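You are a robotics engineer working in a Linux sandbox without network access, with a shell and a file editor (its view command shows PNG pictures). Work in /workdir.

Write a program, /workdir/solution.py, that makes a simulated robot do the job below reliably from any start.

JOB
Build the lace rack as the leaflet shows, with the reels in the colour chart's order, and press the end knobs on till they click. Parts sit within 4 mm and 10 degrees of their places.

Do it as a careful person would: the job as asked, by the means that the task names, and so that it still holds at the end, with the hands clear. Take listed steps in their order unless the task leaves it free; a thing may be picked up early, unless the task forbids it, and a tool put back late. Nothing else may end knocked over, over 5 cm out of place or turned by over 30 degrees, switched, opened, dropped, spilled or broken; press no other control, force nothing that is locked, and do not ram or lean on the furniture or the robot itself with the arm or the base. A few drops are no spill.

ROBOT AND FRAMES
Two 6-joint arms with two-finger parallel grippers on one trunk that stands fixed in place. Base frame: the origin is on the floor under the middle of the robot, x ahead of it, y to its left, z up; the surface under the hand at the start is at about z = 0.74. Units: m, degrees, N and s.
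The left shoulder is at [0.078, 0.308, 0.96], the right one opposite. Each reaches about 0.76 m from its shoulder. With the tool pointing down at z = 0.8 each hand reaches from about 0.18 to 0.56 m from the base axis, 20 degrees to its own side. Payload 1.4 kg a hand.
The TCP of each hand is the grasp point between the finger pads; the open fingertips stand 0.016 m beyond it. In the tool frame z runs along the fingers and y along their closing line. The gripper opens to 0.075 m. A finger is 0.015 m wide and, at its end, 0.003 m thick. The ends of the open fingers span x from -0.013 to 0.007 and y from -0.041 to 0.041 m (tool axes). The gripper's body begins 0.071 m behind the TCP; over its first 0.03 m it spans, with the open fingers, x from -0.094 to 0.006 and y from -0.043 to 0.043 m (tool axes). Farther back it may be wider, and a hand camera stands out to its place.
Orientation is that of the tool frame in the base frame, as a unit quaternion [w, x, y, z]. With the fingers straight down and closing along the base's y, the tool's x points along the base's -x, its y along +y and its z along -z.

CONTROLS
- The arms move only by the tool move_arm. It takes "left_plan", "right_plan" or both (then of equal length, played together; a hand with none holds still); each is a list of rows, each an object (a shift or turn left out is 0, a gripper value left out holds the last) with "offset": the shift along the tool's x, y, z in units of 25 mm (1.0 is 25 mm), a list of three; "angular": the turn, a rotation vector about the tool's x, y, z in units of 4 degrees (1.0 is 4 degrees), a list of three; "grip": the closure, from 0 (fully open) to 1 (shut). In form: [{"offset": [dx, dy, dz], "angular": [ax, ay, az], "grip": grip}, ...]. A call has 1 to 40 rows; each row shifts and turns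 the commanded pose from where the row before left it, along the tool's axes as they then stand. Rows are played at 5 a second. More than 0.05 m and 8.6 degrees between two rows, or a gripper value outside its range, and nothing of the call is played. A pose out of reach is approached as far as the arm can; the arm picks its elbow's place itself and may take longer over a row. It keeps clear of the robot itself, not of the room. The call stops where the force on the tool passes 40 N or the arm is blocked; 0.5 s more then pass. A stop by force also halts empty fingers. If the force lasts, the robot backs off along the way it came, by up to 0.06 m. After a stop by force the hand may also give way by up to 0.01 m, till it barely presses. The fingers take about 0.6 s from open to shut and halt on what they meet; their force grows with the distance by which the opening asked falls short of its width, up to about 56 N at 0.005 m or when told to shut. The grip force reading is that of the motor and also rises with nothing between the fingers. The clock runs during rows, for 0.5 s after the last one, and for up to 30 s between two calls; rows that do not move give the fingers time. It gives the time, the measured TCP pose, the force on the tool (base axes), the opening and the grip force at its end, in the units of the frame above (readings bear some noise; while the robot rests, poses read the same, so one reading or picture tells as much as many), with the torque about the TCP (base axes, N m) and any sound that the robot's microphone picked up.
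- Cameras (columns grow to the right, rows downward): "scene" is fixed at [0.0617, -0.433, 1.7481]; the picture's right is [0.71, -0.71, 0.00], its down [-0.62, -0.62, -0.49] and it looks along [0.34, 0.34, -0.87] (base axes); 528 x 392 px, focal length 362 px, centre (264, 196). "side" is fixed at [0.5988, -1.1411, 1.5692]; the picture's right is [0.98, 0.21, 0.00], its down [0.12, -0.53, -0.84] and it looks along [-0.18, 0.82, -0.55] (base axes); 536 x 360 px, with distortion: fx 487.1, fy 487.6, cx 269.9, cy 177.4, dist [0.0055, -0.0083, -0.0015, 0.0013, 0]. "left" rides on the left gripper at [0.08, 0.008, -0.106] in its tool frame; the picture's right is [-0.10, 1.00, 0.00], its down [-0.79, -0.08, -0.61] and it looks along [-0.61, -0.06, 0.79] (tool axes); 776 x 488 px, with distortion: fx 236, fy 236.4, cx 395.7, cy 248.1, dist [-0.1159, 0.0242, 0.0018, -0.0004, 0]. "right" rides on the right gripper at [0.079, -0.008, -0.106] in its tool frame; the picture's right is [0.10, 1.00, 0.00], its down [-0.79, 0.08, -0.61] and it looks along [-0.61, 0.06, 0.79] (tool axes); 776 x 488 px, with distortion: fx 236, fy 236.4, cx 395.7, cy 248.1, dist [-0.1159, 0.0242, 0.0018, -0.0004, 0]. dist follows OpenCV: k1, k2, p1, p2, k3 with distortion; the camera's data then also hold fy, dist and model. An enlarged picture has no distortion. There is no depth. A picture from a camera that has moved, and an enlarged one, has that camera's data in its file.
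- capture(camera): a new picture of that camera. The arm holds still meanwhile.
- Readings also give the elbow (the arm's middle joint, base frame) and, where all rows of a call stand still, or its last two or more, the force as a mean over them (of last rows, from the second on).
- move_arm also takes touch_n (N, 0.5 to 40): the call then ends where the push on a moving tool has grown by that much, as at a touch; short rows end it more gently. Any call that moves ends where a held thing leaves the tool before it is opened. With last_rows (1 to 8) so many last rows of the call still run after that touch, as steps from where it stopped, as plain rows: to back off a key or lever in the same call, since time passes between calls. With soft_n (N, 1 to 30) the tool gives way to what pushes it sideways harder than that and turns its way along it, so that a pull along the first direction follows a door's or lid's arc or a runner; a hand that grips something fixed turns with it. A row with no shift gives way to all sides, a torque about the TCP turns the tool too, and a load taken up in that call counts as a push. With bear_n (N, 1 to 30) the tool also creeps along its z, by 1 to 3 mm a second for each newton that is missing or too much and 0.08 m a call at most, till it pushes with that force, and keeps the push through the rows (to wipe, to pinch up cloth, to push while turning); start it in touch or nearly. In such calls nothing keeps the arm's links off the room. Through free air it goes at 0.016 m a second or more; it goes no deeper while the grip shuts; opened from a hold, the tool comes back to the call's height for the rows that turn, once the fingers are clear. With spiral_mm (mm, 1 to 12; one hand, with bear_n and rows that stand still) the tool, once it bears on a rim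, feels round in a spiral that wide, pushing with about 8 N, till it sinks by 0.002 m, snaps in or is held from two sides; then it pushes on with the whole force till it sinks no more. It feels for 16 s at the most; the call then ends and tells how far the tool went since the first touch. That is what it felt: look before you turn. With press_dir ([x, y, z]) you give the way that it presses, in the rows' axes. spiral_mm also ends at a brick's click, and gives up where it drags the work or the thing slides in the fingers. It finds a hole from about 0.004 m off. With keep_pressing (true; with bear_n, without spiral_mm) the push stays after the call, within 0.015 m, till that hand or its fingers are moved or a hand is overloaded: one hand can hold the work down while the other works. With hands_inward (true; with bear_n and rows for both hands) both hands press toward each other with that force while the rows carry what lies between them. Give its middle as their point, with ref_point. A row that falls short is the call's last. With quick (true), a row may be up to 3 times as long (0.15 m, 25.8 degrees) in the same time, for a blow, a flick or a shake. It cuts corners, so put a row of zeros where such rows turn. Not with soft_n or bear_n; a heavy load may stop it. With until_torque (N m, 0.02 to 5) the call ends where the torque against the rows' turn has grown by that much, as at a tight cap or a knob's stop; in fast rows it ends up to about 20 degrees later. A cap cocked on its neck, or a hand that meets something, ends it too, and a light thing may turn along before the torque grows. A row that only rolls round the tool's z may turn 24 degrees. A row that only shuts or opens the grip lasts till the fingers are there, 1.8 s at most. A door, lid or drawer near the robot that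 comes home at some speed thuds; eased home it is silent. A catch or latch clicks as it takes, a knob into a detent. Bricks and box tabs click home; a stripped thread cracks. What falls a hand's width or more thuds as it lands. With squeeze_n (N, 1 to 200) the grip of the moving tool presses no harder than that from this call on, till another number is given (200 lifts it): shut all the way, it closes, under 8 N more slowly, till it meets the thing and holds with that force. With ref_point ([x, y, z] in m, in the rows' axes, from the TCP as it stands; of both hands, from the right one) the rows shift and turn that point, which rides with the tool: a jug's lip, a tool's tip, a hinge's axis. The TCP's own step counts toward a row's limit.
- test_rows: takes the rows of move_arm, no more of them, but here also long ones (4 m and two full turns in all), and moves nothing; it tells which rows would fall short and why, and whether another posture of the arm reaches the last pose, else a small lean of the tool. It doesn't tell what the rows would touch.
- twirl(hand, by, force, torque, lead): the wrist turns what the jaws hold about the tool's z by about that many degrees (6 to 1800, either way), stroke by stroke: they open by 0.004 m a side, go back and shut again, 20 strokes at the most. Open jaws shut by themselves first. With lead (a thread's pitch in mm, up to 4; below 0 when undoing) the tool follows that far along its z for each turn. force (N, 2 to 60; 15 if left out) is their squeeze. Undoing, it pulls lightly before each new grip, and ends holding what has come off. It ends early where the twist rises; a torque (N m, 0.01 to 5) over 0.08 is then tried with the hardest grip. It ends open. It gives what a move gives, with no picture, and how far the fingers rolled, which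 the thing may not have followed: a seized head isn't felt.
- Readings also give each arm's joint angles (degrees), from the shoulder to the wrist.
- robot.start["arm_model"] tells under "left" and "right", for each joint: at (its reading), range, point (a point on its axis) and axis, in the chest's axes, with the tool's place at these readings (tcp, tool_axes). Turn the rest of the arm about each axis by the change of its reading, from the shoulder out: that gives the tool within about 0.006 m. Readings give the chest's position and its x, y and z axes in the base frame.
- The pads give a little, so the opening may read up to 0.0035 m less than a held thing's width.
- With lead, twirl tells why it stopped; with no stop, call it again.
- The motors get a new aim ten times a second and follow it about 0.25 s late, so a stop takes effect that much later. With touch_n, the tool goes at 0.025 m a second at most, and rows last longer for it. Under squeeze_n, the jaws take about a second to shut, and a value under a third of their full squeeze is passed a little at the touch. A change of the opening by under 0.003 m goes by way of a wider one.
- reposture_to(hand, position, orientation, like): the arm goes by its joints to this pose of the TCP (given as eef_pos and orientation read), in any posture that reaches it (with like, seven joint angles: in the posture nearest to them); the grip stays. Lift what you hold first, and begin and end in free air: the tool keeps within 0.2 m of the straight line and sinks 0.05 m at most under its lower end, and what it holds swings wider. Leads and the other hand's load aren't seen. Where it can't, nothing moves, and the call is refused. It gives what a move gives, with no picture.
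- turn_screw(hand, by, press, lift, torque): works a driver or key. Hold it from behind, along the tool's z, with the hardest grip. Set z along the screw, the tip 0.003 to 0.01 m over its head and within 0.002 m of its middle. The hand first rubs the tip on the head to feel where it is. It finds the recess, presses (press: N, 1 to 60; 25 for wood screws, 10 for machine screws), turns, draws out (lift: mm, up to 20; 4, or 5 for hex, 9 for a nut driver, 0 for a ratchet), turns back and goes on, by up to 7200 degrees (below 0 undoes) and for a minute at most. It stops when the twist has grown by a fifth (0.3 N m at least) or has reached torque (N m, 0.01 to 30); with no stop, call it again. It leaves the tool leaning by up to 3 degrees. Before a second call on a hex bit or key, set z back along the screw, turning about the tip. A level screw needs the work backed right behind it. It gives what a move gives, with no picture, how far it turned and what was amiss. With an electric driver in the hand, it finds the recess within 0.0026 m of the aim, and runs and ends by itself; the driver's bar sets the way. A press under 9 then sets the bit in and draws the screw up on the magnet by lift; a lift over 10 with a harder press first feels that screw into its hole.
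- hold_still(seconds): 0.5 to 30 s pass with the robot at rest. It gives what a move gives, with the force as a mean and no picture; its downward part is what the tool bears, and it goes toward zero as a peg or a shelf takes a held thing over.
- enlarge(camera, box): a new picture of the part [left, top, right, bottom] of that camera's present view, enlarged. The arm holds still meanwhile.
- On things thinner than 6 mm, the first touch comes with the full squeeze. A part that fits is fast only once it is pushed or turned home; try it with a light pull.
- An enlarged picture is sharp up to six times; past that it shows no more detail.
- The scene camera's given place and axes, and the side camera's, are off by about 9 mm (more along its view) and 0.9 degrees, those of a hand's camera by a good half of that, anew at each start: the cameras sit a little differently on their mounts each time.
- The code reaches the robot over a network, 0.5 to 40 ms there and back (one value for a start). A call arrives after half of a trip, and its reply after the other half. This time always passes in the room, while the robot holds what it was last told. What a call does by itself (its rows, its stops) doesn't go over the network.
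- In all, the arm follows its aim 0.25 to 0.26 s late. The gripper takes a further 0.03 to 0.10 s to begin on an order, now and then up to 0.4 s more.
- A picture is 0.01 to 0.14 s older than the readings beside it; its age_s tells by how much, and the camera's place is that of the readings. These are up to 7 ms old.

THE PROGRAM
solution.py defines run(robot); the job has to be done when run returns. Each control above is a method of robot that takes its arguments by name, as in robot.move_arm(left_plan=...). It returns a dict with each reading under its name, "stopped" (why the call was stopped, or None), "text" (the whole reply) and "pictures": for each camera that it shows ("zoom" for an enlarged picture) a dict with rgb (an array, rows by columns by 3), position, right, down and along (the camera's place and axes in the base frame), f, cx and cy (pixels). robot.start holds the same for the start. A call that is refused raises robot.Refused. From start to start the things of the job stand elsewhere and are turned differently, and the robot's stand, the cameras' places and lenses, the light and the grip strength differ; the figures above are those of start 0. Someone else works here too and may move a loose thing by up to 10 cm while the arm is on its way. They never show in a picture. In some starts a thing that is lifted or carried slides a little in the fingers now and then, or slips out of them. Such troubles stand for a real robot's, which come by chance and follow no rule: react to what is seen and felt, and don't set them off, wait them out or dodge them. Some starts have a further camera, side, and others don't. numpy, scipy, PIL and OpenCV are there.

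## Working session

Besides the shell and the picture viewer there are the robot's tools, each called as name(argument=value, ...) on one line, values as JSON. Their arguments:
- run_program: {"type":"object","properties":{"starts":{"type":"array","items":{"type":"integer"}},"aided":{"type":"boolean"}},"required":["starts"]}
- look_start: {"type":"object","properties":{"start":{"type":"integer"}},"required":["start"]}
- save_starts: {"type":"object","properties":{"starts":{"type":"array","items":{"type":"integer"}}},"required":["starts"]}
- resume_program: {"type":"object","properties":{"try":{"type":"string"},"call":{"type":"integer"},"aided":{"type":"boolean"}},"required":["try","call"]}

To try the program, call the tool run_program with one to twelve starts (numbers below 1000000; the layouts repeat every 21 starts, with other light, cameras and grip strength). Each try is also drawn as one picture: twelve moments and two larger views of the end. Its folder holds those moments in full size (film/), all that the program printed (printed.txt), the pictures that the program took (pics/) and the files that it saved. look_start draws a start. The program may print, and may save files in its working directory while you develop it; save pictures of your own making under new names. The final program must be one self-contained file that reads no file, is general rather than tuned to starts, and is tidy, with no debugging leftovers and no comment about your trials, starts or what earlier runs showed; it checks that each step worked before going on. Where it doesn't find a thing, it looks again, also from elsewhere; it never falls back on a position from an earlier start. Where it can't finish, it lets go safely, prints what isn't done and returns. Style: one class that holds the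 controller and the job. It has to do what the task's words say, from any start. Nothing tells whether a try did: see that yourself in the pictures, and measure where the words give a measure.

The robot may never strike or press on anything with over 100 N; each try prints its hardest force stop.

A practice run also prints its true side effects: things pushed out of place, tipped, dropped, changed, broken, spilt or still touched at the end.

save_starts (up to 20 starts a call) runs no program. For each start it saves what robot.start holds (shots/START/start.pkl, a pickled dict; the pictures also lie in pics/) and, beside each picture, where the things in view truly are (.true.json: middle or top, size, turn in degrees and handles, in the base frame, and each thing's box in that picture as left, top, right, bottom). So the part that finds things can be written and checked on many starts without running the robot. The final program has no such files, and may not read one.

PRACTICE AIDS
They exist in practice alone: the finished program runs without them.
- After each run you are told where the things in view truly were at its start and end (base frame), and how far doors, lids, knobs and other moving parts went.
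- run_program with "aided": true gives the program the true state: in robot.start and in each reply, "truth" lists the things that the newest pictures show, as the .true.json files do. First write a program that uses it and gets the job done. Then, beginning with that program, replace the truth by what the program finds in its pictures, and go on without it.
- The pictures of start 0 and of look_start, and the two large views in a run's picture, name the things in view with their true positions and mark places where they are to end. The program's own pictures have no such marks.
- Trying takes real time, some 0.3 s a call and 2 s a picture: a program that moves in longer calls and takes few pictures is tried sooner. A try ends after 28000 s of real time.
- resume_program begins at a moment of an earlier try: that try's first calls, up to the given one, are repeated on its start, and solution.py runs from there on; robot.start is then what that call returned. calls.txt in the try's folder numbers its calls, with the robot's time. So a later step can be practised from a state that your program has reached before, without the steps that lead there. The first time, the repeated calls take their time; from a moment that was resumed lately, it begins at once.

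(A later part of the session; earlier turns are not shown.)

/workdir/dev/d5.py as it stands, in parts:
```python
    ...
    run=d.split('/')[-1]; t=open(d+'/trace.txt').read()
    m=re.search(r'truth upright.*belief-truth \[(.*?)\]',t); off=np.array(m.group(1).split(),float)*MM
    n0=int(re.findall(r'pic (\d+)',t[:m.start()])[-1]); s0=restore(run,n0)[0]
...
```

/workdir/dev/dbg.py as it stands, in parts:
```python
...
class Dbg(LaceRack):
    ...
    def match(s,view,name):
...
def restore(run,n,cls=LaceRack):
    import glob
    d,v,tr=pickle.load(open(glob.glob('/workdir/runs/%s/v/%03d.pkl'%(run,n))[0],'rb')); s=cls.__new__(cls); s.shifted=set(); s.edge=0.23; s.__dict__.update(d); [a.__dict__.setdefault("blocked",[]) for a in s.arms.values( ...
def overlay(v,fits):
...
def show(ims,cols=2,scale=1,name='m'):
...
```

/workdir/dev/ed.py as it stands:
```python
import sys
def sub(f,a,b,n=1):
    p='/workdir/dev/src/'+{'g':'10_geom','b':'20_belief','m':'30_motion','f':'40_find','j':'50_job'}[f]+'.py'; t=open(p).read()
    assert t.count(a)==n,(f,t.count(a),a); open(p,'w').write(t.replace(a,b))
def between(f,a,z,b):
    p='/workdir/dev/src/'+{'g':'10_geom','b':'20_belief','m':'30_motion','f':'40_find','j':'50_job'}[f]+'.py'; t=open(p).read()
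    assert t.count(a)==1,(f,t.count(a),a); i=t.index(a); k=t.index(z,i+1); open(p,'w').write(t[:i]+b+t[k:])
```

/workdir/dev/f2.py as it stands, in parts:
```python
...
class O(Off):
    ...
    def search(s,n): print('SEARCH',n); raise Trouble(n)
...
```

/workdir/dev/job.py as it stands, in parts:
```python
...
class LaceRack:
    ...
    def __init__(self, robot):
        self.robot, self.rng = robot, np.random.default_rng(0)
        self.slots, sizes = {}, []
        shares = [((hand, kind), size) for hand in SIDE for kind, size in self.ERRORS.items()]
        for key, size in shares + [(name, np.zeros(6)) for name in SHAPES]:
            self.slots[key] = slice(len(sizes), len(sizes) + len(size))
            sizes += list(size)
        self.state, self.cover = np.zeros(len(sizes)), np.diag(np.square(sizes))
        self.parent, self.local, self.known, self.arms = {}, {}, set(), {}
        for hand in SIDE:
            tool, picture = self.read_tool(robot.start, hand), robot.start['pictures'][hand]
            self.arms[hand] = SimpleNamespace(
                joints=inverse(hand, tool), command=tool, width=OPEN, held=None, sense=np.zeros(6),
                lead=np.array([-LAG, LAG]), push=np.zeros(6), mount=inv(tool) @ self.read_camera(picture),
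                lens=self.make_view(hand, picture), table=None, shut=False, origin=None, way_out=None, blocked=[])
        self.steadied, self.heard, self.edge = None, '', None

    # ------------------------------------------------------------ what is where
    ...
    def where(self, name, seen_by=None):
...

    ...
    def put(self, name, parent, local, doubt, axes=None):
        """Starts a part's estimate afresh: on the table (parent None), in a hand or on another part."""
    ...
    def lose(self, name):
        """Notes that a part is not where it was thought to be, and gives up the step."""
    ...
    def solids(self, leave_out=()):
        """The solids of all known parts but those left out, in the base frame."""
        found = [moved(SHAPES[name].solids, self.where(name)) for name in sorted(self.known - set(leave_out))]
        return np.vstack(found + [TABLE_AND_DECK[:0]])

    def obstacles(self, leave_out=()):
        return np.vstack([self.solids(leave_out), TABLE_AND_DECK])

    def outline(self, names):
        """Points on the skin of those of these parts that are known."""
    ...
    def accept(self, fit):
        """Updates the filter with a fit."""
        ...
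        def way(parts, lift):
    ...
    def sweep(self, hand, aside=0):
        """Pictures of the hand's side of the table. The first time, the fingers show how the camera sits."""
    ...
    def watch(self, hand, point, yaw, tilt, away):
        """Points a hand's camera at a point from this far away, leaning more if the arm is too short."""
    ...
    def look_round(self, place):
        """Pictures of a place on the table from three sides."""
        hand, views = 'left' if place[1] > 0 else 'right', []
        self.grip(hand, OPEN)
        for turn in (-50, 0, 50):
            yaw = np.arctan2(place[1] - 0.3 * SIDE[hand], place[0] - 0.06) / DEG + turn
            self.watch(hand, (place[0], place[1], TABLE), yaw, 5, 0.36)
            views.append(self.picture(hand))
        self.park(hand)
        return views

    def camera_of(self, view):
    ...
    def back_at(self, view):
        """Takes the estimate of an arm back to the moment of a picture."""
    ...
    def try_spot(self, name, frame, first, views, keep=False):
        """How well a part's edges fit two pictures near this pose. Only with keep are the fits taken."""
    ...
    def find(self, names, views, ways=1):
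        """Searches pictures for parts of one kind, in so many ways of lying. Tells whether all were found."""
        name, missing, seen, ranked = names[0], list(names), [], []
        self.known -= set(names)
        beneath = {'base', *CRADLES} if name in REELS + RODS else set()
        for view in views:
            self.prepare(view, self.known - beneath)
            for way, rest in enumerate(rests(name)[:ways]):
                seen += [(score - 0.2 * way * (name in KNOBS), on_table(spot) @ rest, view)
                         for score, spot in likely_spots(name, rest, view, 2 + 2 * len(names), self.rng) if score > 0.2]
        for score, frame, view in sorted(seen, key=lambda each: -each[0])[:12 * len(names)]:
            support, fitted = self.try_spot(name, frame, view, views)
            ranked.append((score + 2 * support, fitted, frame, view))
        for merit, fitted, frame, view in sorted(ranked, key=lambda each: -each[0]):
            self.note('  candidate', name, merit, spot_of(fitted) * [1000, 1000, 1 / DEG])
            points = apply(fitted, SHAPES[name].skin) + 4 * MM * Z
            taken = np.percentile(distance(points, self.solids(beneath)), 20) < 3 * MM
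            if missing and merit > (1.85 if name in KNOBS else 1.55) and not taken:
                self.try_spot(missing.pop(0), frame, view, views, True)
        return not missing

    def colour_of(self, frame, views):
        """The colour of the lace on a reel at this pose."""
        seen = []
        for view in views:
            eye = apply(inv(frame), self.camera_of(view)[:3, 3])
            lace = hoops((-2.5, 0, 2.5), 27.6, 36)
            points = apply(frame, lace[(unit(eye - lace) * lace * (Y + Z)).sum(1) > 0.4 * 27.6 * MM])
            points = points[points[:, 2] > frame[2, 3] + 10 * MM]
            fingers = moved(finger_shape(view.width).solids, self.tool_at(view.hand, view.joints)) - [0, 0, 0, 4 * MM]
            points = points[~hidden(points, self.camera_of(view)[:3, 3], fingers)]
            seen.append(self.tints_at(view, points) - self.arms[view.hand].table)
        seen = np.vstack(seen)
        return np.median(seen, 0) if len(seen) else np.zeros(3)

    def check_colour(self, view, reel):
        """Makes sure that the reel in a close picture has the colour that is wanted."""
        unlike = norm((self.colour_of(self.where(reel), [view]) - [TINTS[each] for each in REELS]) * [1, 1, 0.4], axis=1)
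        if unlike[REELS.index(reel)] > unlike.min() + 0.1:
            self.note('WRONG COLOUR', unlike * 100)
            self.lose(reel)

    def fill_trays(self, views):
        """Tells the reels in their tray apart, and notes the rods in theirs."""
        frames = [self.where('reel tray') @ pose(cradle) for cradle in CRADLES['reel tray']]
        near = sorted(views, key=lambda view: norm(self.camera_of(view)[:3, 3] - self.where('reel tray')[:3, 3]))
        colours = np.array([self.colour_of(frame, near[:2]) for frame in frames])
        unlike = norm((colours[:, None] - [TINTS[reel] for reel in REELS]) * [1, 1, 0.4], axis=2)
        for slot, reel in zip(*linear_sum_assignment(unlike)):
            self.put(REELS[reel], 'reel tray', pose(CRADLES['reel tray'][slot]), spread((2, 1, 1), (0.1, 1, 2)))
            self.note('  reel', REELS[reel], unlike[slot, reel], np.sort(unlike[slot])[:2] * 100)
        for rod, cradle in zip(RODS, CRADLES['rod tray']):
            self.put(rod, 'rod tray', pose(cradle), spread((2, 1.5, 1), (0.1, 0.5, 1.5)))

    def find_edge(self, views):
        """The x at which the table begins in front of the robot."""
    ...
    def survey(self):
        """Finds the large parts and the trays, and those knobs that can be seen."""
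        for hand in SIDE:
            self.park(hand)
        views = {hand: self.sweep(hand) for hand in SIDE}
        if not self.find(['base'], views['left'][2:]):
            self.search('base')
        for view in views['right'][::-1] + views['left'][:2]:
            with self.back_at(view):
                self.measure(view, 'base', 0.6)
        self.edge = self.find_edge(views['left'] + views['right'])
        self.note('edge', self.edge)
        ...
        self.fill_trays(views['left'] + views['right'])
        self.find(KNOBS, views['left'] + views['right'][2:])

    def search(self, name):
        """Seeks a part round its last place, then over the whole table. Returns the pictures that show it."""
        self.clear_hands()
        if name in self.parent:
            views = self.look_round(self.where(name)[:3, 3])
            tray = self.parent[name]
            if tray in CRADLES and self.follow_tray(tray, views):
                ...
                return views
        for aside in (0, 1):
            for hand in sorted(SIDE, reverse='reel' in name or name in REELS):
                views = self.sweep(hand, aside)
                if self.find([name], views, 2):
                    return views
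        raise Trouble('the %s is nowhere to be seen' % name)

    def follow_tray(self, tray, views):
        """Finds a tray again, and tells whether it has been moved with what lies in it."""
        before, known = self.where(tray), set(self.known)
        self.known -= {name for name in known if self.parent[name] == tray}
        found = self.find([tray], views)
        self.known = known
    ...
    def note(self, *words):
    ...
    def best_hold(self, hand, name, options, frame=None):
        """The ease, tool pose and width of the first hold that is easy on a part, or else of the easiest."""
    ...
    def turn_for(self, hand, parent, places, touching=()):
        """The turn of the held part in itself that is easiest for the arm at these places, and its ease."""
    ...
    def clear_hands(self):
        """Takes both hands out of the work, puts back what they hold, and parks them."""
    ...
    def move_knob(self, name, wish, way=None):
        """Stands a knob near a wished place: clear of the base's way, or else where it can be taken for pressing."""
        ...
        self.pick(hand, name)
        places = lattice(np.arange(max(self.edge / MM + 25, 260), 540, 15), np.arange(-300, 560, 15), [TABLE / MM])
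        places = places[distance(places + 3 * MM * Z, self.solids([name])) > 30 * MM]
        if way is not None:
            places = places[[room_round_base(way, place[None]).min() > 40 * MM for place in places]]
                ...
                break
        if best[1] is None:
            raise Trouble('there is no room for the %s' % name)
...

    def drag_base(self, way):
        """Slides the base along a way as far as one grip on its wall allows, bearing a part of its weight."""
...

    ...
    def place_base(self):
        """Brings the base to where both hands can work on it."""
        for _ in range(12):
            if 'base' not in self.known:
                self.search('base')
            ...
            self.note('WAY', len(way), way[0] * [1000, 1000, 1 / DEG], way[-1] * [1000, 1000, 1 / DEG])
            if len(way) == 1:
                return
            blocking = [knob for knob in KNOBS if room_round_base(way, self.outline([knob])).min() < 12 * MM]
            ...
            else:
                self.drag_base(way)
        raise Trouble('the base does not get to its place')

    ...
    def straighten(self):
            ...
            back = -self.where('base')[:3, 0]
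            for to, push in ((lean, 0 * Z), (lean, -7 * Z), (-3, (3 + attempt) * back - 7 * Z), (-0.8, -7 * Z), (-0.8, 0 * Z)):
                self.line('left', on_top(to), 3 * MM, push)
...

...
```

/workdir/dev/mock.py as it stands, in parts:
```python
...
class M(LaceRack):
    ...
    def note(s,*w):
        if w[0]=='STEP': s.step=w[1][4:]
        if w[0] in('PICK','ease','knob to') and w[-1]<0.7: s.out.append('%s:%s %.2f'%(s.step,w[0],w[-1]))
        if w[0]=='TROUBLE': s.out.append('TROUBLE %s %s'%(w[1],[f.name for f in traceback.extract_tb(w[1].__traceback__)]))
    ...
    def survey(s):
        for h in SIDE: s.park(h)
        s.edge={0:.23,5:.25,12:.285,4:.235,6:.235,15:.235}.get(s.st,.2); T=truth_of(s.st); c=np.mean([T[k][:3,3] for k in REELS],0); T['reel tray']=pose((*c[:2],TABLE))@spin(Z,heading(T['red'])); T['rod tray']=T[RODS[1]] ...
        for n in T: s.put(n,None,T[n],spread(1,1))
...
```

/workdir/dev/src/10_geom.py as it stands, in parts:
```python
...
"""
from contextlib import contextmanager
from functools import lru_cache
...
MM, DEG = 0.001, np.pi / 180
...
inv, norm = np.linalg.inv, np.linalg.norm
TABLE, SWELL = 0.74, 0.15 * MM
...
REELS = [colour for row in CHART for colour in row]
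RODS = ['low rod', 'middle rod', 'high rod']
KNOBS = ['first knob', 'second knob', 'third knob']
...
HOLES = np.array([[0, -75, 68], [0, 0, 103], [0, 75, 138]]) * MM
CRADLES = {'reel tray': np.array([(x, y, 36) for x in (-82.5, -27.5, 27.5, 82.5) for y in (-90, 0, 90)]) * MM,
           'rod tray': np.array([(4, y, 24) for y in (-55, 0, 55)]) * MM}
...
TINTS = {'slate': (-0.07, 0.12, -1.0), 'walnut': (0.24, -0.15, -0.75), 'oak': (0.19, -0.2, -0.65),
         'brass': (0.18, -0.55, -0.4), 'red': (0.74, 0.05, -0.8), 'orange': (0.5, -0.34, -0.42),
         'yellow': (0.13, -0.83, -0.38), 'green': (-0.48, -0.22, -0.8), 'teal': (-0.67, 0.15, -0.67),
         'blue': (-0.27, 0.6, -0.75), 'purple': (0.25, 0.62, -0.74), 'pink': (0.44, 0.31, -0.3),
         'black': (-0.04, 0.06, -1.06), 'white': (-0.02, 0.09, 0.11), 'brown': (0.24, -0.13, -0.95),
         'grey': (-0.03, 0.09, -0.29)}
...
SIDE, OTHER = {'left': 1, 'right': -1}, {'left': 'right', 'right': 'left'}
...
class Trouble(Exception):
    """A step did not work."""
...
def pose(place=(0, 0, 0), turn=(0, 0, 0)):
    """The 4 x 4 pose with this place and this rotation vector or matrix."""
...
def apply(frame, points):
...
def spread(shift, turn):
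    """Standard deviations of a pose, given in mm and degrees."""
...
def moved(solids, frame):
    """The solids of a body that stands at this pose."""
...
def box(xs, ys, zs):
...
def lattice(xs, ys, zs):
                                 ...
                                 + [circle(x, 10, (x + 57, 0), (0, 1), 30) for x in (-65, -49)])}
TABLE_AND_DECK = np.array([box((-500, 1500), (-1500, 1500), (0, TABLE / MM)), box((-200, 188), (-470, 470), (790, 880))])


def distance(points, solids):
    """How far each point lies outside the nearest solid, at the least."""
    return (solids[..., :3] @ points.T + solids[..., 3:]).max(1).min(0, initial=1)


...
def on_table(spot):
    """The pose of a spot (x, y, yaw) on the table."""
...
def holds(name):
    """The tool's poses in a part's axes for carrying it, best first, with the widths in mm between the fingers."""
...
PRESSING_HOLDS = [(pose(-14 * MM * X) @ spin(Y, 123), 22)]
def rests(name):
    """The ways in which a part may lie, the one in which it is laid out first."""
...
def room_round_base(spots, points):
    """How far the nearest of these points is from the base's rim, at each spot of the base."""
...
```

```bash
cd /workdir/dev; grep -n "TABLE_AND_DECK" src/*; cat > /tmp/e.py <<'EOF'
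from ed import *
between('g',"TABLE_AND_DECK = ","\n\n\ndef distance","""TABLE_TOP = np.array([box((-500, 1500), (-1500, 1500), (0, TABLE / MM))])
FINISHED_RACK = np.array([box((-80, 66), (y - 38, y + 38), (0, z + 42)) for _, y, z in HOLES / MM])""")
sub('b',"""        self.steadied, self.heard, self.edge = None, '', None
""","""        self.steadied, self.heard, self.edge, self.planned, self.hints = None, '', None, TABLE_TOP[:0], []
        self.put('deck', None, np.eye(4), spread((10, 1, 1.5), (0.2, 0.01, 1)), pose((0.16, 0, 0.82)))
""")
sub('b',"return np.vstack(found + [TABLE_AND_DECK[:0]])","return np.vstack(found + [self.planned])")
sub('b',"""        return np.vstack([self.solids(leave_out), TABLE_AND_DECK])
""",'''        return np.vstack([self.solids(leave_out), TABLE_TOP])

    @contextmanager
    def foreseeing(self, way):
        """Counts the finished rack among the obstacles, at the end of the base's way if one is given."""
        self.planned = TABLE_TOP[:0] if way is None else moved(FINISHED_RACK, on_table(way[-1]))
        yield
        self.planned = TABLE_TOP[:0]
''')
# finding
sub('f',"beneath = {'base', *CRADLES} if name in REELS + RODS else set()","beneath = {'deck', 'base', *CRADLES} if name in REELS + RODS else {'deck'}")
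sub('f',"""        self.known -= set(names)
""","""        self.known, self.hints = self.known - set(names), []
""")
sub('f',"""            taken = np.percentile(distance(points, self.solids(beneath)), 20) < 3 * MM
            if missing and merit > (1.85 if name in KNOBS else 1.55) and not taken:
                self.try_spot(missing.pop(0), frame, view, views, True)
""","""            far = min(norm(fitted[:2, 3] - (0.06, 0.3 * side)) for side in (1, -1)) > 0.64
            if far or np.percentile(distance(points, self.solids(beneath)), 20) < 3 * MM:
                continue
            if missing and merit > enough:
                self.try_spot(missing.pop(0), frame, view, views, True)
            elif merit > enough - 0.4:
                self.hints.append(fitted[:3, 3])
""")
sub('f',"name, missing, seen, ranked = names[0], list(names), [], []","name, missing, seen, ranked = names[0], list(names), [], []\n        enough = 1.85 if name in KNOBS else 1.55")
sub('f','''Tells whether all were found."""''','''Tells whether all were found.

        Places that look only a little like such a part are kept as hints.
        """''')
sub('f',"""        for aside in (0, 1):
            for hand in sorted(SIDE, reverse='reel' in name or name in REELS):
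                views = self.sweep(hand, aside)
                if self.find([name], views, 2):
                    return views
""","""        for aside in (0, 1):
            for hand in sorted(SIDE, reverse='reel' in name or name in REELS):
                views = self.sweep(hand, aside)
                if self.find([name], views, 2):
                    return views
                for hint in self.hints[:6]:
                    if all(norm(hint - place) > 0.04 for place in seen):
                        seen.append(hint)
                        views = self.look_round(hint)
                        if self.find([name], views, 2):
                            return views
""")
sub('f',"""        self.clear_hands()
        if name in self.parent:
""","""        self.clear_hands()
        seen = []
        if name in self.parent:
""")
sub('f',"""        self.find(KNOBS, views['left'] + views['right'][2:])
""","""        self.find(KNOBS, views['left'] + views['right'][2:])
        for knob in KNOBS:
            with suppress(Trouble):
                if knob not in self.known:
                    self.search(knob)
""")
sub('g',"from contextlib import contextmanager","from contextlib import contextmanager, suppress")
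sub('f',"""        self.edge = self.find_edge(""","""        for view in views['left'][3], views['right'][3], views['left'][2], views['right'][2]:
            with self.back_at(view):
                fit = self.match(view, 'deck')
                if fit and fit.support > 0.5 and fit.surprise < 3:
                    self.accept(fit)
        self.note('deck', apply(self.where('deck'), np.array([0.161, 0, 0.858])) / MM)
        self.edge = self.find_edge(""")
sub('f','''"""Finds the large parts and the trays, and those knobs that can be seen."""''','''"""Finds the large parts, the robot's own deck, the trays and those knobs that can be seen."""''')
sub('f',"""            self.watch(hand, (place[0], place[1], TABLE), yaw, 5, 0.36)""","""            self.watch(hand, (place[0], place[1], TABLE), yaw, np.interp(place[0], (0.2, 0.32), (-25, 5)), 0.36)""")
# colours
sub('f','''        """The colour of the lace on a reel at this pose."""
        seen = []
        for view in views:
''','''        """The colour of the lace on a reel at this pose, from the two nearest pictures that show it."""
        seen = []
        for view in sorted(views, key=lambda view: norm(self.camera_of(view)[:3, 3] - frame[:3, 3])):
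''')
sub('f',"""        seen = np.vstack(seen)
        return np.median(seen, 0) if len(seen) else np.zeros(3)
""",'''        seen = [some for some in seen if len(some) > 8][:2]
        return np.median(np.vstack(seen), 0) if seen else None

    def unlikeness(self, frame, views):
        """How unlike each of the chart's colours a reel at this pose is; all the same where it does not show."""
        colour = self.colour_of(frame, views)
        if colour is None:
            return np.zeros(len(REELS))
        return norm((colour - [TINTS[reel] for reel in REELS]) * [1, 1, 0.4], axis=1)
''')
between('f',"    def check_colour","    def fill_trays",'''    def check_colour(self, view, reel):
        """Makes sure that the reel in a close picture has the colour that is wanted, and else notes which it is."""
        unlike = self.unlikeness(self.where(reel), [view])
        other = REELS[np.argmin(unlike)]
        if unlike[REELS.index(reel)] > unlike.min() + 0.1:
            self.note('WRONG COLOUR', unlike * 100)
            if self.parent[other] in RODS:
                self.lose(reel)
            places = [(self.parent[each], self.where(each, self.parent[each])) for each in (other, reel)]
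            for each, place in zip((reel, other), places):
                self.put(each, *place, spread((2, 1, 1), (0.1, 1, 2)))
            raise Trouble('the reel that seemed %s is %s' % (reel, other))

''')
between('f',"        frames = [self.where('reel tray')","        for slot, reel in zip","""        unlike = np.array([self.unlikeness(self.where('reel tray') @ pose(cradle), views) for cradle in CRADLES['reel tray']])
""")
# knobs out of the way
between('j',"        places = lattice(np.arange(max(self.edge","        if best[1] is None:","""        places, best = lattice(np.arange(max(self.edge / MM + 25, 260), 540, 15), np.arange(-300, 560, 15), [TABLE / MM]), (0, None)
        if way is not None:
            places = places[[room_round_base(way, place[None]).min() > 40 * MM for place in places]]
        with self.foreseeing(way):
            places = places[distance(places + 3 * MM * Z, self.solids([name])) > 30 * MM]
            for place in places[np.argsort(norm(places[:, :2] - wish, axis=1))[:60]]:
                frame = pose(place) @ rests(name)[0]
                ease = self.turn_for(hand, None, [frame, pose(45 * MM * Z) @ frame])[1]
                if way is None and ease > best[0]:
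                    ease = min(ease, self.best_hold('right', name, PRESSING_HOLDS, frame)[0])
                best = max(best, (ease, frame), key=lambda each: each[0])
                if ease > 0.9:
                    break
""")
sub('j',"""        places, best = lattice(np.arange(max(self.edge / MM + 25, 260), 540, 15), np.arange(-300, 560, 15), [TABLE / MM]), (0, None)
""","""        places = lattice(np.arange(max(self.edge / MM + 25, 260), 540, 15), np.arange(-300, 560, 15), [TABLE / MM])
        best = 0, None
""")
sub('j',"""    def drag_base(self, way):""",'''    def is_in_the_way(self, knob, way):
        """Whether the base would hit a knob, or else the finished rack would keep the hands from it."""
        def ease():
            return max(self.best_hold(hand, knob, holds(knob))[0] for hand in SIDE)

        if knob not in self.known or len(way) > 1:
            return room_round_base(way, self.outline([knob])).min() < 12 * MM
        with self.foreseeing(way):
            later = ease()
        self.note('later', knob, later)
        return later < 0.5 and ease() > later + 0.2

    def drag_base(self, way):''')
between('j',"            if len(way) == 1:\n","        raise Trouble('the base does not get","""            blocking = next((knob for knob in KNOBS if self.is_in_the_way(knob, way)), None)
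            if blocking:
                self.move_knob(blocking, self.where(blocking)[:2, 3], way)
            elif len(way) > 1:
                self.drag_base(way)
            else:
                return
""")
sub('j',"for _ in range(12):\n            if 'base' not","for _ in range(15):\n            if 'base' not")
sub('j',"(3 + attempt) * back","(4.5 + attempt) * back")
EOF
PYTHONPATH=. python3 /tmp/e.py; python3 build.py; sed -i "s/s.shifted=set(); s.edge=0.23;/s.edge=0.23; s.planned=TABLE_TOP[:0]; s.hints=[];/" dbg.py; cat f2.py; for d in ../runs/02[23]_*; do echo -n "${d##*start} "; grep -m1 "truth upright" $d/trace.txt | sed 's/.*belief-truth//;s/yaw.*//' | tr '\n' ' '; awk '/STEP the upright/{exit} /candidate first knob/' $d/trace.txt | head -9 | sed 's/.*knob //;s/\[ *//' | awk '{printf "%.2f:%d,%d ",$1,$2,$3}'; echo; done
```

```text
src/10_geom.py:371:TABLE_AND_DECK = np.array([box((-500, 1500), (-1500, 1500), (0, TABLE / MM)), box((-200, 188), (-470, 470), (790, 880))])
src/20_belief.py:122:        return np.vstack(found + [TABLE_AND_DECK[:0]])
src/20_belief.py:125:        return np.vstack([self.solids(leave_out), TABLE_AND_DECK])
from dbg import *
import sys
class O(Off):
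    def grip(s,*a): pass
    def park(s,h): pass
    def travel(s,h,T): pass
    def search(s,n): print('SEARCH',n); raise Trouble(n)
    def picture(s,h,w=None):
        s.k+=1; k=s.k
        if s.old: k=[0,1,2,3,4,5,6,5,6,7,8,9,10,11,12,11,12][k]
        v=s.goto(s.run,k); v.joints,v.width=s.arms[h].joints,s.arms[h].width; return v
    def match(s,*a): return LaceRack.match(s,*a)
def fresh(run):
    st=int(run.split('start')[1]); d,_,_=restore(run,1); r=SimpleNamespace(start=pickle.load(open('/workdir/shots/%d/start.pkl'%(st%21%20),'rb'))); s=O.__new__(O); LaceRack.__init__(s,r); s.run=run; s.k=0; s.old=run<'021'
    for h in SIDE: s.arms[h].mount=d.arms[h].mount; s.arms[h].lens=d.arms[h].lens
    return s
if __name__=='__main__':
  runs=sorted(os.path.basename(r) for a in sys.argv[1].split(',') for r in glob.glob('/workdir/runs/'+(a if '_' in a else a+'_*')))
  for run in runs:
    st=int(run.split('start')[1]); s=fresh(run); s.verbose=len(sys.argv)>2; T=truth_of(st); t0=time.time(); out=[]
    try: s.survey()
    except Trouble: pass
    for n in ['base','upright']+RODS+REELS:
        if n not in s.known: out.append('-'); continue
        W=s.where(n); t=min([T[k] for k in (RODS if n in RODS else [n])],key=lambda t:norm(t[:3,3]-W[:3,3])); per=180 if n in REELS else 360
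        out.append('%.0f'%(norm(t[:3,3]-W[:3,3])/MM)+('/%.0f'%((heading(W)-heading(t)+per/2)%per-per/2) if n in('base','upright',RODS[1],'red') else ''))
    print(run,' '.join(out),[(s.where(k)[:2,3]*1000).astype(int).tolist() for k in KNOBS if k in s.known],'%.0fs'%(time.time()-t0),flush=True)
126  [-3.2 -0.   0.9]  2.36:315,279 2.32:314,280 2.28:314,281 2.23:314,282 2.21:619,377 2.14:619,377 2.09:619,377 1.64:732,-295 1.51:727,267 
127  [-3.3 -0.8  0.5]  2.27:251,489 2.11:251,489 2.03:563,351 1.99:564,350 1.95:495,320 1.93:495,320 1.92:495,320 1.86:563,351 1.79:495,320 
128  [ 4.3 12.2  0.6]  2.45:269,163 2.35:268,163 2.35:267,111 2.34:266,110 2.34:267,111 2.30:269,164 2.29:269,163 2.24:269,439 2.20:267,109 
130  [ 4.5 -2.9  0.2]  2.03:529,269 1.96:365,476 1.95:365,476 1.94:365,476 1.93:529,270 1.92:306,396 1.89:529,270 1.88:305,396 1.87:305,396 
131  [-2.   5.3  0.6]  2.31:408,279 2.30:408,279 2.20:408,280 2.15:408,280 2.12:420,406 2.10:420,406 2.10:326,341 2.08:327,343 2.08:327,343 
132  [ 7.8 -8.7  0.4]  2.14:342,326 2.11:342,325 2.11:342,325 2.01:342,325 1.97:409,411 1.96:409,411 1.89:454,312 1.88:454,312 1.86:408,411 
133  [-10.3   4.8   0.4]  2.44:375,307 2.40:375,307 2.25:375,307 2.21:339,481 2.19:375,308 2.18:546,86 2.16:546,86 2.13:375,308 2.09:338,481 
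134  [-6.3  0.   0.4]  2.23:298,64 2.20:299,63 2.20:298,64 2.18:273,409 2.12:273,411 2.11:299,63 2.08:304,478 2.07:273,411 2.03:303,479 
135  [-12.2  -3.3   0.2]  2.42:455,235 2.42:455,235 2.26:456,235 2.23:457,237 2.22:346,100 2.20:456,234 2.18:420,458 2.16:346,100 2.11:346,101 
136  [-10.1   0.1   0.5]  2.37:345,160 2.33:275,143 2.29:345,160 2.26:346,162 2.25:274,143 2.17:275,144 2.16:275,144 2.16:310,-152 2.13:345,160 
137  [16.1  2.2  0.3]  2.30:270,335 2.21:269,334 2.15:269,334 2.11:270,335 2.11:208,53 2.02:207,55 1.98:207,57 1.96:206,57 1.67:645,-64 
138  [-0.5 -1.7  0.1]  2.21:352,130 2.19:353,128 2.19:352,128 2.16:353,127 2.13:482,300 2.09:482,300 2.02:483,300 2.00:410,376 1.98:411,376 
139  [3.2 3.3 0.2]  2.11:263,548 1.97:191,309 1.95:203,132 1.91:203,133 1.91:263,547 1.85:693,483 1.82:203,132 1.82:203,133 1.79:191,309 
140  [-5.8  0.8  0. ]  2.23:267,612 2.15:286,378 2.11:297,442 2.10:286,378 2.09:286,378 2.05:297,442 2.02:297,441 1.97:267,612 1.63:730,328 
141  [-4.9 12.8  0.4]  2.27:308,286 2.19:306,285 2.19:307,286 2.18:308,287 2.14:308,287 2.11:326,350 2.04:328,351 2.02:328,351 1.94:348,62 
142  [-3.4 10.   0.4]  2.16:364,358 2.16:368,461 2.14:364,358 2.13:363,357 2.11:368,462 2.07:416,396 2.06:416,396 2.06:367,460 2.04:414,395 
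143  [2.1 1.8 0. ]  2.27:306,205 2.27:305,207 2.23:306,206 2.20:322,290 2.20:323,292 2.18:323,291 2.14:323,291 2.08:306,205 1.91:195,290 
144  [ 0.8 -2.2  0.5]  2.07:391,105 2.06:392,106 2.05:392,103 2.01:448,142 1.97:319,417 1.96:318,418 1.96:448,142 1.95:448,143 1.94:318,418 
145  [12.1 -0.5  0.5]  2.15:383,150 2.12:385,152 2.11:385,150 2.08:624,61 2.05:596,383 2.04:385,150 2.00:596,383 1.99:623,60 1.98:624,61 
149  [ 1.7 12.1  0.1]  2.25:267,109 2.20:270,162 2.20:266,109 2.18:268,109 2.17:269,162 2.15:268,162 2.13:269,438 2.05:270,161 2.04:268,108 
155  [-7.5  0.1  0.2]  2.11:296,64 2.09:269,409 2.09:269,408 2.07:296,64 2.04:296,64 2.02:269,409 2.01:298,477 1.98:297,64 1.96:298,476 
156  [-13.1  -3.5   0.2]  2.23:454,234 2.20:454,234 2.16:457,231 2.15:456,233 2.13:457,234 2.09:419,456 2.08:347,98 2.04:345,99 1.99:346,100 
157  [-8.6 -1.6  0.2]  2.18:348,159 2.18:277,140 2.16:347,158 2.15:310,-152 2.15:348,157 2.14:308,-153 2.12:276,141 2.11:276,141 2.10:310,-152 
158  [15.7  1.8  0.2]  2.13:268,334 2.12:269,335 2.06:268,334 2.05:206,54 2.04:206,54 2.01:207,54 1.96:207,54 1.73:197,355 1.67:656,296 
```

```bash
cd /workdir/dev; python3 - <<'EOF'
t=open('mock.py').read()
i=t.index('KN={'); k=t.index('\n',i)
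t=t[:i]+"KN={0:[[318,279],[622,377],[200,-60]],1:[[254,490],[498,320],[566,351]],2:[[265,151],[263,99],[265,427]],4:[[525,272],[361,479],[302,399]],5:[[410,274],[422,401],[328,336]],6:[[334,335],[401,420],[446,321]],7:[[385,302],[349,476],[556,81]],8:[[304,64],[279,409],[310,478]],9:[[467,238],[358,103],[432,461]],10:[[355,160],[285,143],[320,-152]],11:[[253,333],[191,52],[181,353]],12:[[352,131],[482,302],[410,378]],13:[[260,545],[188,306],[200,129]],14:[[273,611],[292,377],[303,441]],15:[[313,273],[331,337],[353,49]],16:[[367,348],[371,451],[419,386]],17:[[304,203],[320,288],[193,288]],18:[[390,107],[447,144],[318,419]],19:[[371,150],[612,61],[584,383]]}"+t[k:]
t=t.replace("s.edge={0:.23,5:.25,12:.285,4:.235,6:.235,15:.235}.get(s.st,.2)","s.edge={0:.23,5:.25,12:.285,4:.235,6:.235,15:.235}.get(s.st,.2)")
t=t.replace("if w[0] in('PICK','ease','knob to') and w[-1]<0.7","if w[0] in('PICK','ease','knob to','later') and w[-1]<0.7")
open('mock.py','w').write(t)
t=open('f2.py').read()
t=t.replace("'%.0fs'%(time.time()-t0)","'deck',((apply(s.where('deck'),np.array([.161,0,.858]))-[.161,0,.858])/MM),'base',(s.where('base')-T['base'])[0,3]/MM//1,'%.0fs'%(time.time()-t0)")
open('f2.py','w').write(t)
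EOF
(python3 f2.py 023 > /tmp/f2.txt 2>&1 &  python3 mock.py '(11,13,9,17,2,0,14)' > /tmp/m1.txt 2>&1; wait); cat /tmp/f2.txt; grep -v "is built" /tmp/m1.txt
```

```text
023_start139 6/1 6/0 3 3/0 5 7/0 7 7 7 7 6 7 7 6 7 7 6 [[263, 547], [202, 132], [191, 308]] deck [ 3.7  0.  -0.1] base 3.0 44s
023_start140 4/0 6/0 4 6/-0 5 3/0 3 3 3 3 3 3 3 3 3 3 3 [[268, 612], [287, 378], [298, 442]] deck [-2.9  0.   0. ] base -4.0 38s
023_start141 13/2 22/1 14 16/2 18 11/1 13 8 11 10 9 11 12 7 12 10 10 [[308, 286], [327, 350], [348, 61]] deck [-3.2  0.   0.1] base -2.0 42s
023_start142 10/1 15/1 12 13/1 14 10/1 11 8 9 9 9 9 10 8 10 9 10 [[370, 460], [365, 357], [417, 394]] deck [1.  0.  0.1] base -1.0 38s
023_start143 2/0 3/-0 2 1/1 2 3/-0 3 3 3 3 3 3 3 3 3 3 3 [[304, 205], [322, 290], [194, 289]] deck [2.7 0.  0.1] base 2.0 42s
023_start144 3/0 1/0 4 2/0 3 3/-0 3 3 2 2 3 3 2 3 3 3 4 [[392, 105], [317, 418], [448, 143]] deck [0.8 0.  0.2] base 2.0 42s
023_start145 12/0 8/0 13 12/0 13 12/0 13 12 13 12 12 12 13 12 12 12 12 [[385, 152], [624, 61], [596, 383]] deck [11.2  0.   0. ] base 11.0 44s
023_start149 11/2 15/1 5 8/1 10 14/1 16 11 14 12 12 14 15 10 15 13 13 [[268, 105], [271, 158], [271, 436]] deck [ 2.2  0.  -0.3] base 4.0 44s
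023_start155 8/0 11/-0 8 9/0 8 4/0 4 4 4 4 4 4 4 4 4 4 4 [[296, 64], [269, 408], [298, 476]] deck [-7.8  0.   0.1] base -8.0 43s
023_start156 14/-0 11/-1 12 14/-0 11 17/-0 17 16 17 16 16 17 17 16 17 17 17 [[454, 234], [418, 455], [346, 98]] deck [-13.1  -0.    0.3] base -14.0 43s
023_start157 9/-1 9/-1 6 7/-0 7 11/-1 12 11 12 11 10 11 12 10 12 11 11 [[277, 141], [348, 160], [310, -150]] deck [-8.9  0.   0.2] base -9.0 37s
SEARCH third knob
023_start158 14/-0 13/0 14 13/0 14 14/-0 13 14 13 13 14 13 13 14 13 14 14 [[266, 333], [205, 54]] deck [13.9  0.   0.1] base 14.0 36s
11 t 743 cpu 70 upright:withdraw lee -2; upright:watch lee -2; upright:later -1.19; k260,-60; k305,-60; k275,-60
13 t 748 cpu 75 upright:later -1.69; upright:PICK 0.69; upright:knob to 0.69; k275,285; k275,-60
9 t 721 cpu 54 ing the parts:park lee -1; k395,135; low rod [   3.   28.  141.   31.   30. -112.] [   3.   17.  140.   44.   30. -112.] room 1 [-2.8 -5.1 -8.1]; low rod:PICK 0.13; middle rod [   5.   27.  136.   29.   25. -110.] [   5.   17.  134.   41.   25. -110.] room 5 [-1.5 -4.5 -8.8]; middle rod:PICK 0.38; k305,-120
17 t 717 cpu 53 ing the parts:park lee -3; k305,-105
2 t 727 cpu 53 ing the parts:park lee -3; k305,-120
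0 t 708 cpu 69 k290,-90
14 t 721 cpu 57 k275,-60
```

```bash
cd /workdir; ls; ls dev dev/src; wc -l dev/src/*.py solution.py; ls runs | tail -20
```

```text
dev
pics
runs
shots
solution.py
start0
dev:
__pycache__
a.py
a1.py
a2.py
a3.py
a4.py
a5.py
a6.py
build.py
cal.py
cal2.py
cal3.py
cam.py
cand.py
d1.py
d2.py
d3.py
d4.py
d5.py
d6.py
d7.py
d8.py
dbg.py
e1.py
e2.py
ed.py
edge.py
f1.py
f2.py
f3.py
final.py
job.py
job_prev.py
k1.py
kin.py
kin2.py
lib0.py
lib1.py
m1.py
m10.py
m11.py
m12.py
m13.py
m14.py
m15.py
m16.py
m17.py
m18.py
m2.py
m3.py
m4.py
m5.py
m6.py
m7.py
m8.py
m9.py
mock.py
mods.py
mont.py
p1.py
p2.py
p3.py
r1.py
r2.py
r3.py
rch.py
rch2.py
src
src_021
src_022
src_023
src_old
sv.py
sv2.py
sv3.py
sv4.py
t1.py
t2.py
z1.py
z2.py
z3.py
z4.py
z5.py

dev/src:
10_geom.py
20_belief.py
30_motion.py
40_find.py
50_job.py
   643 dev/src/10_geom.py
   261 dev/src/20_belief.py
   155 dev/src/30_motion.py
   246 dev/src/40_find.py
   612 dev/src/50_job.py
  1893 solution.py
  3810 total
022_start131
022_start132
022_start133
022_start134
022_start135
022_start136
022_start137
022_start138
023_start139
023_start140
023_start141
023_start142
023_start143
023_start144
023_start145
023_start149
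023_start155
023_start156
023_start157
023_start158
```

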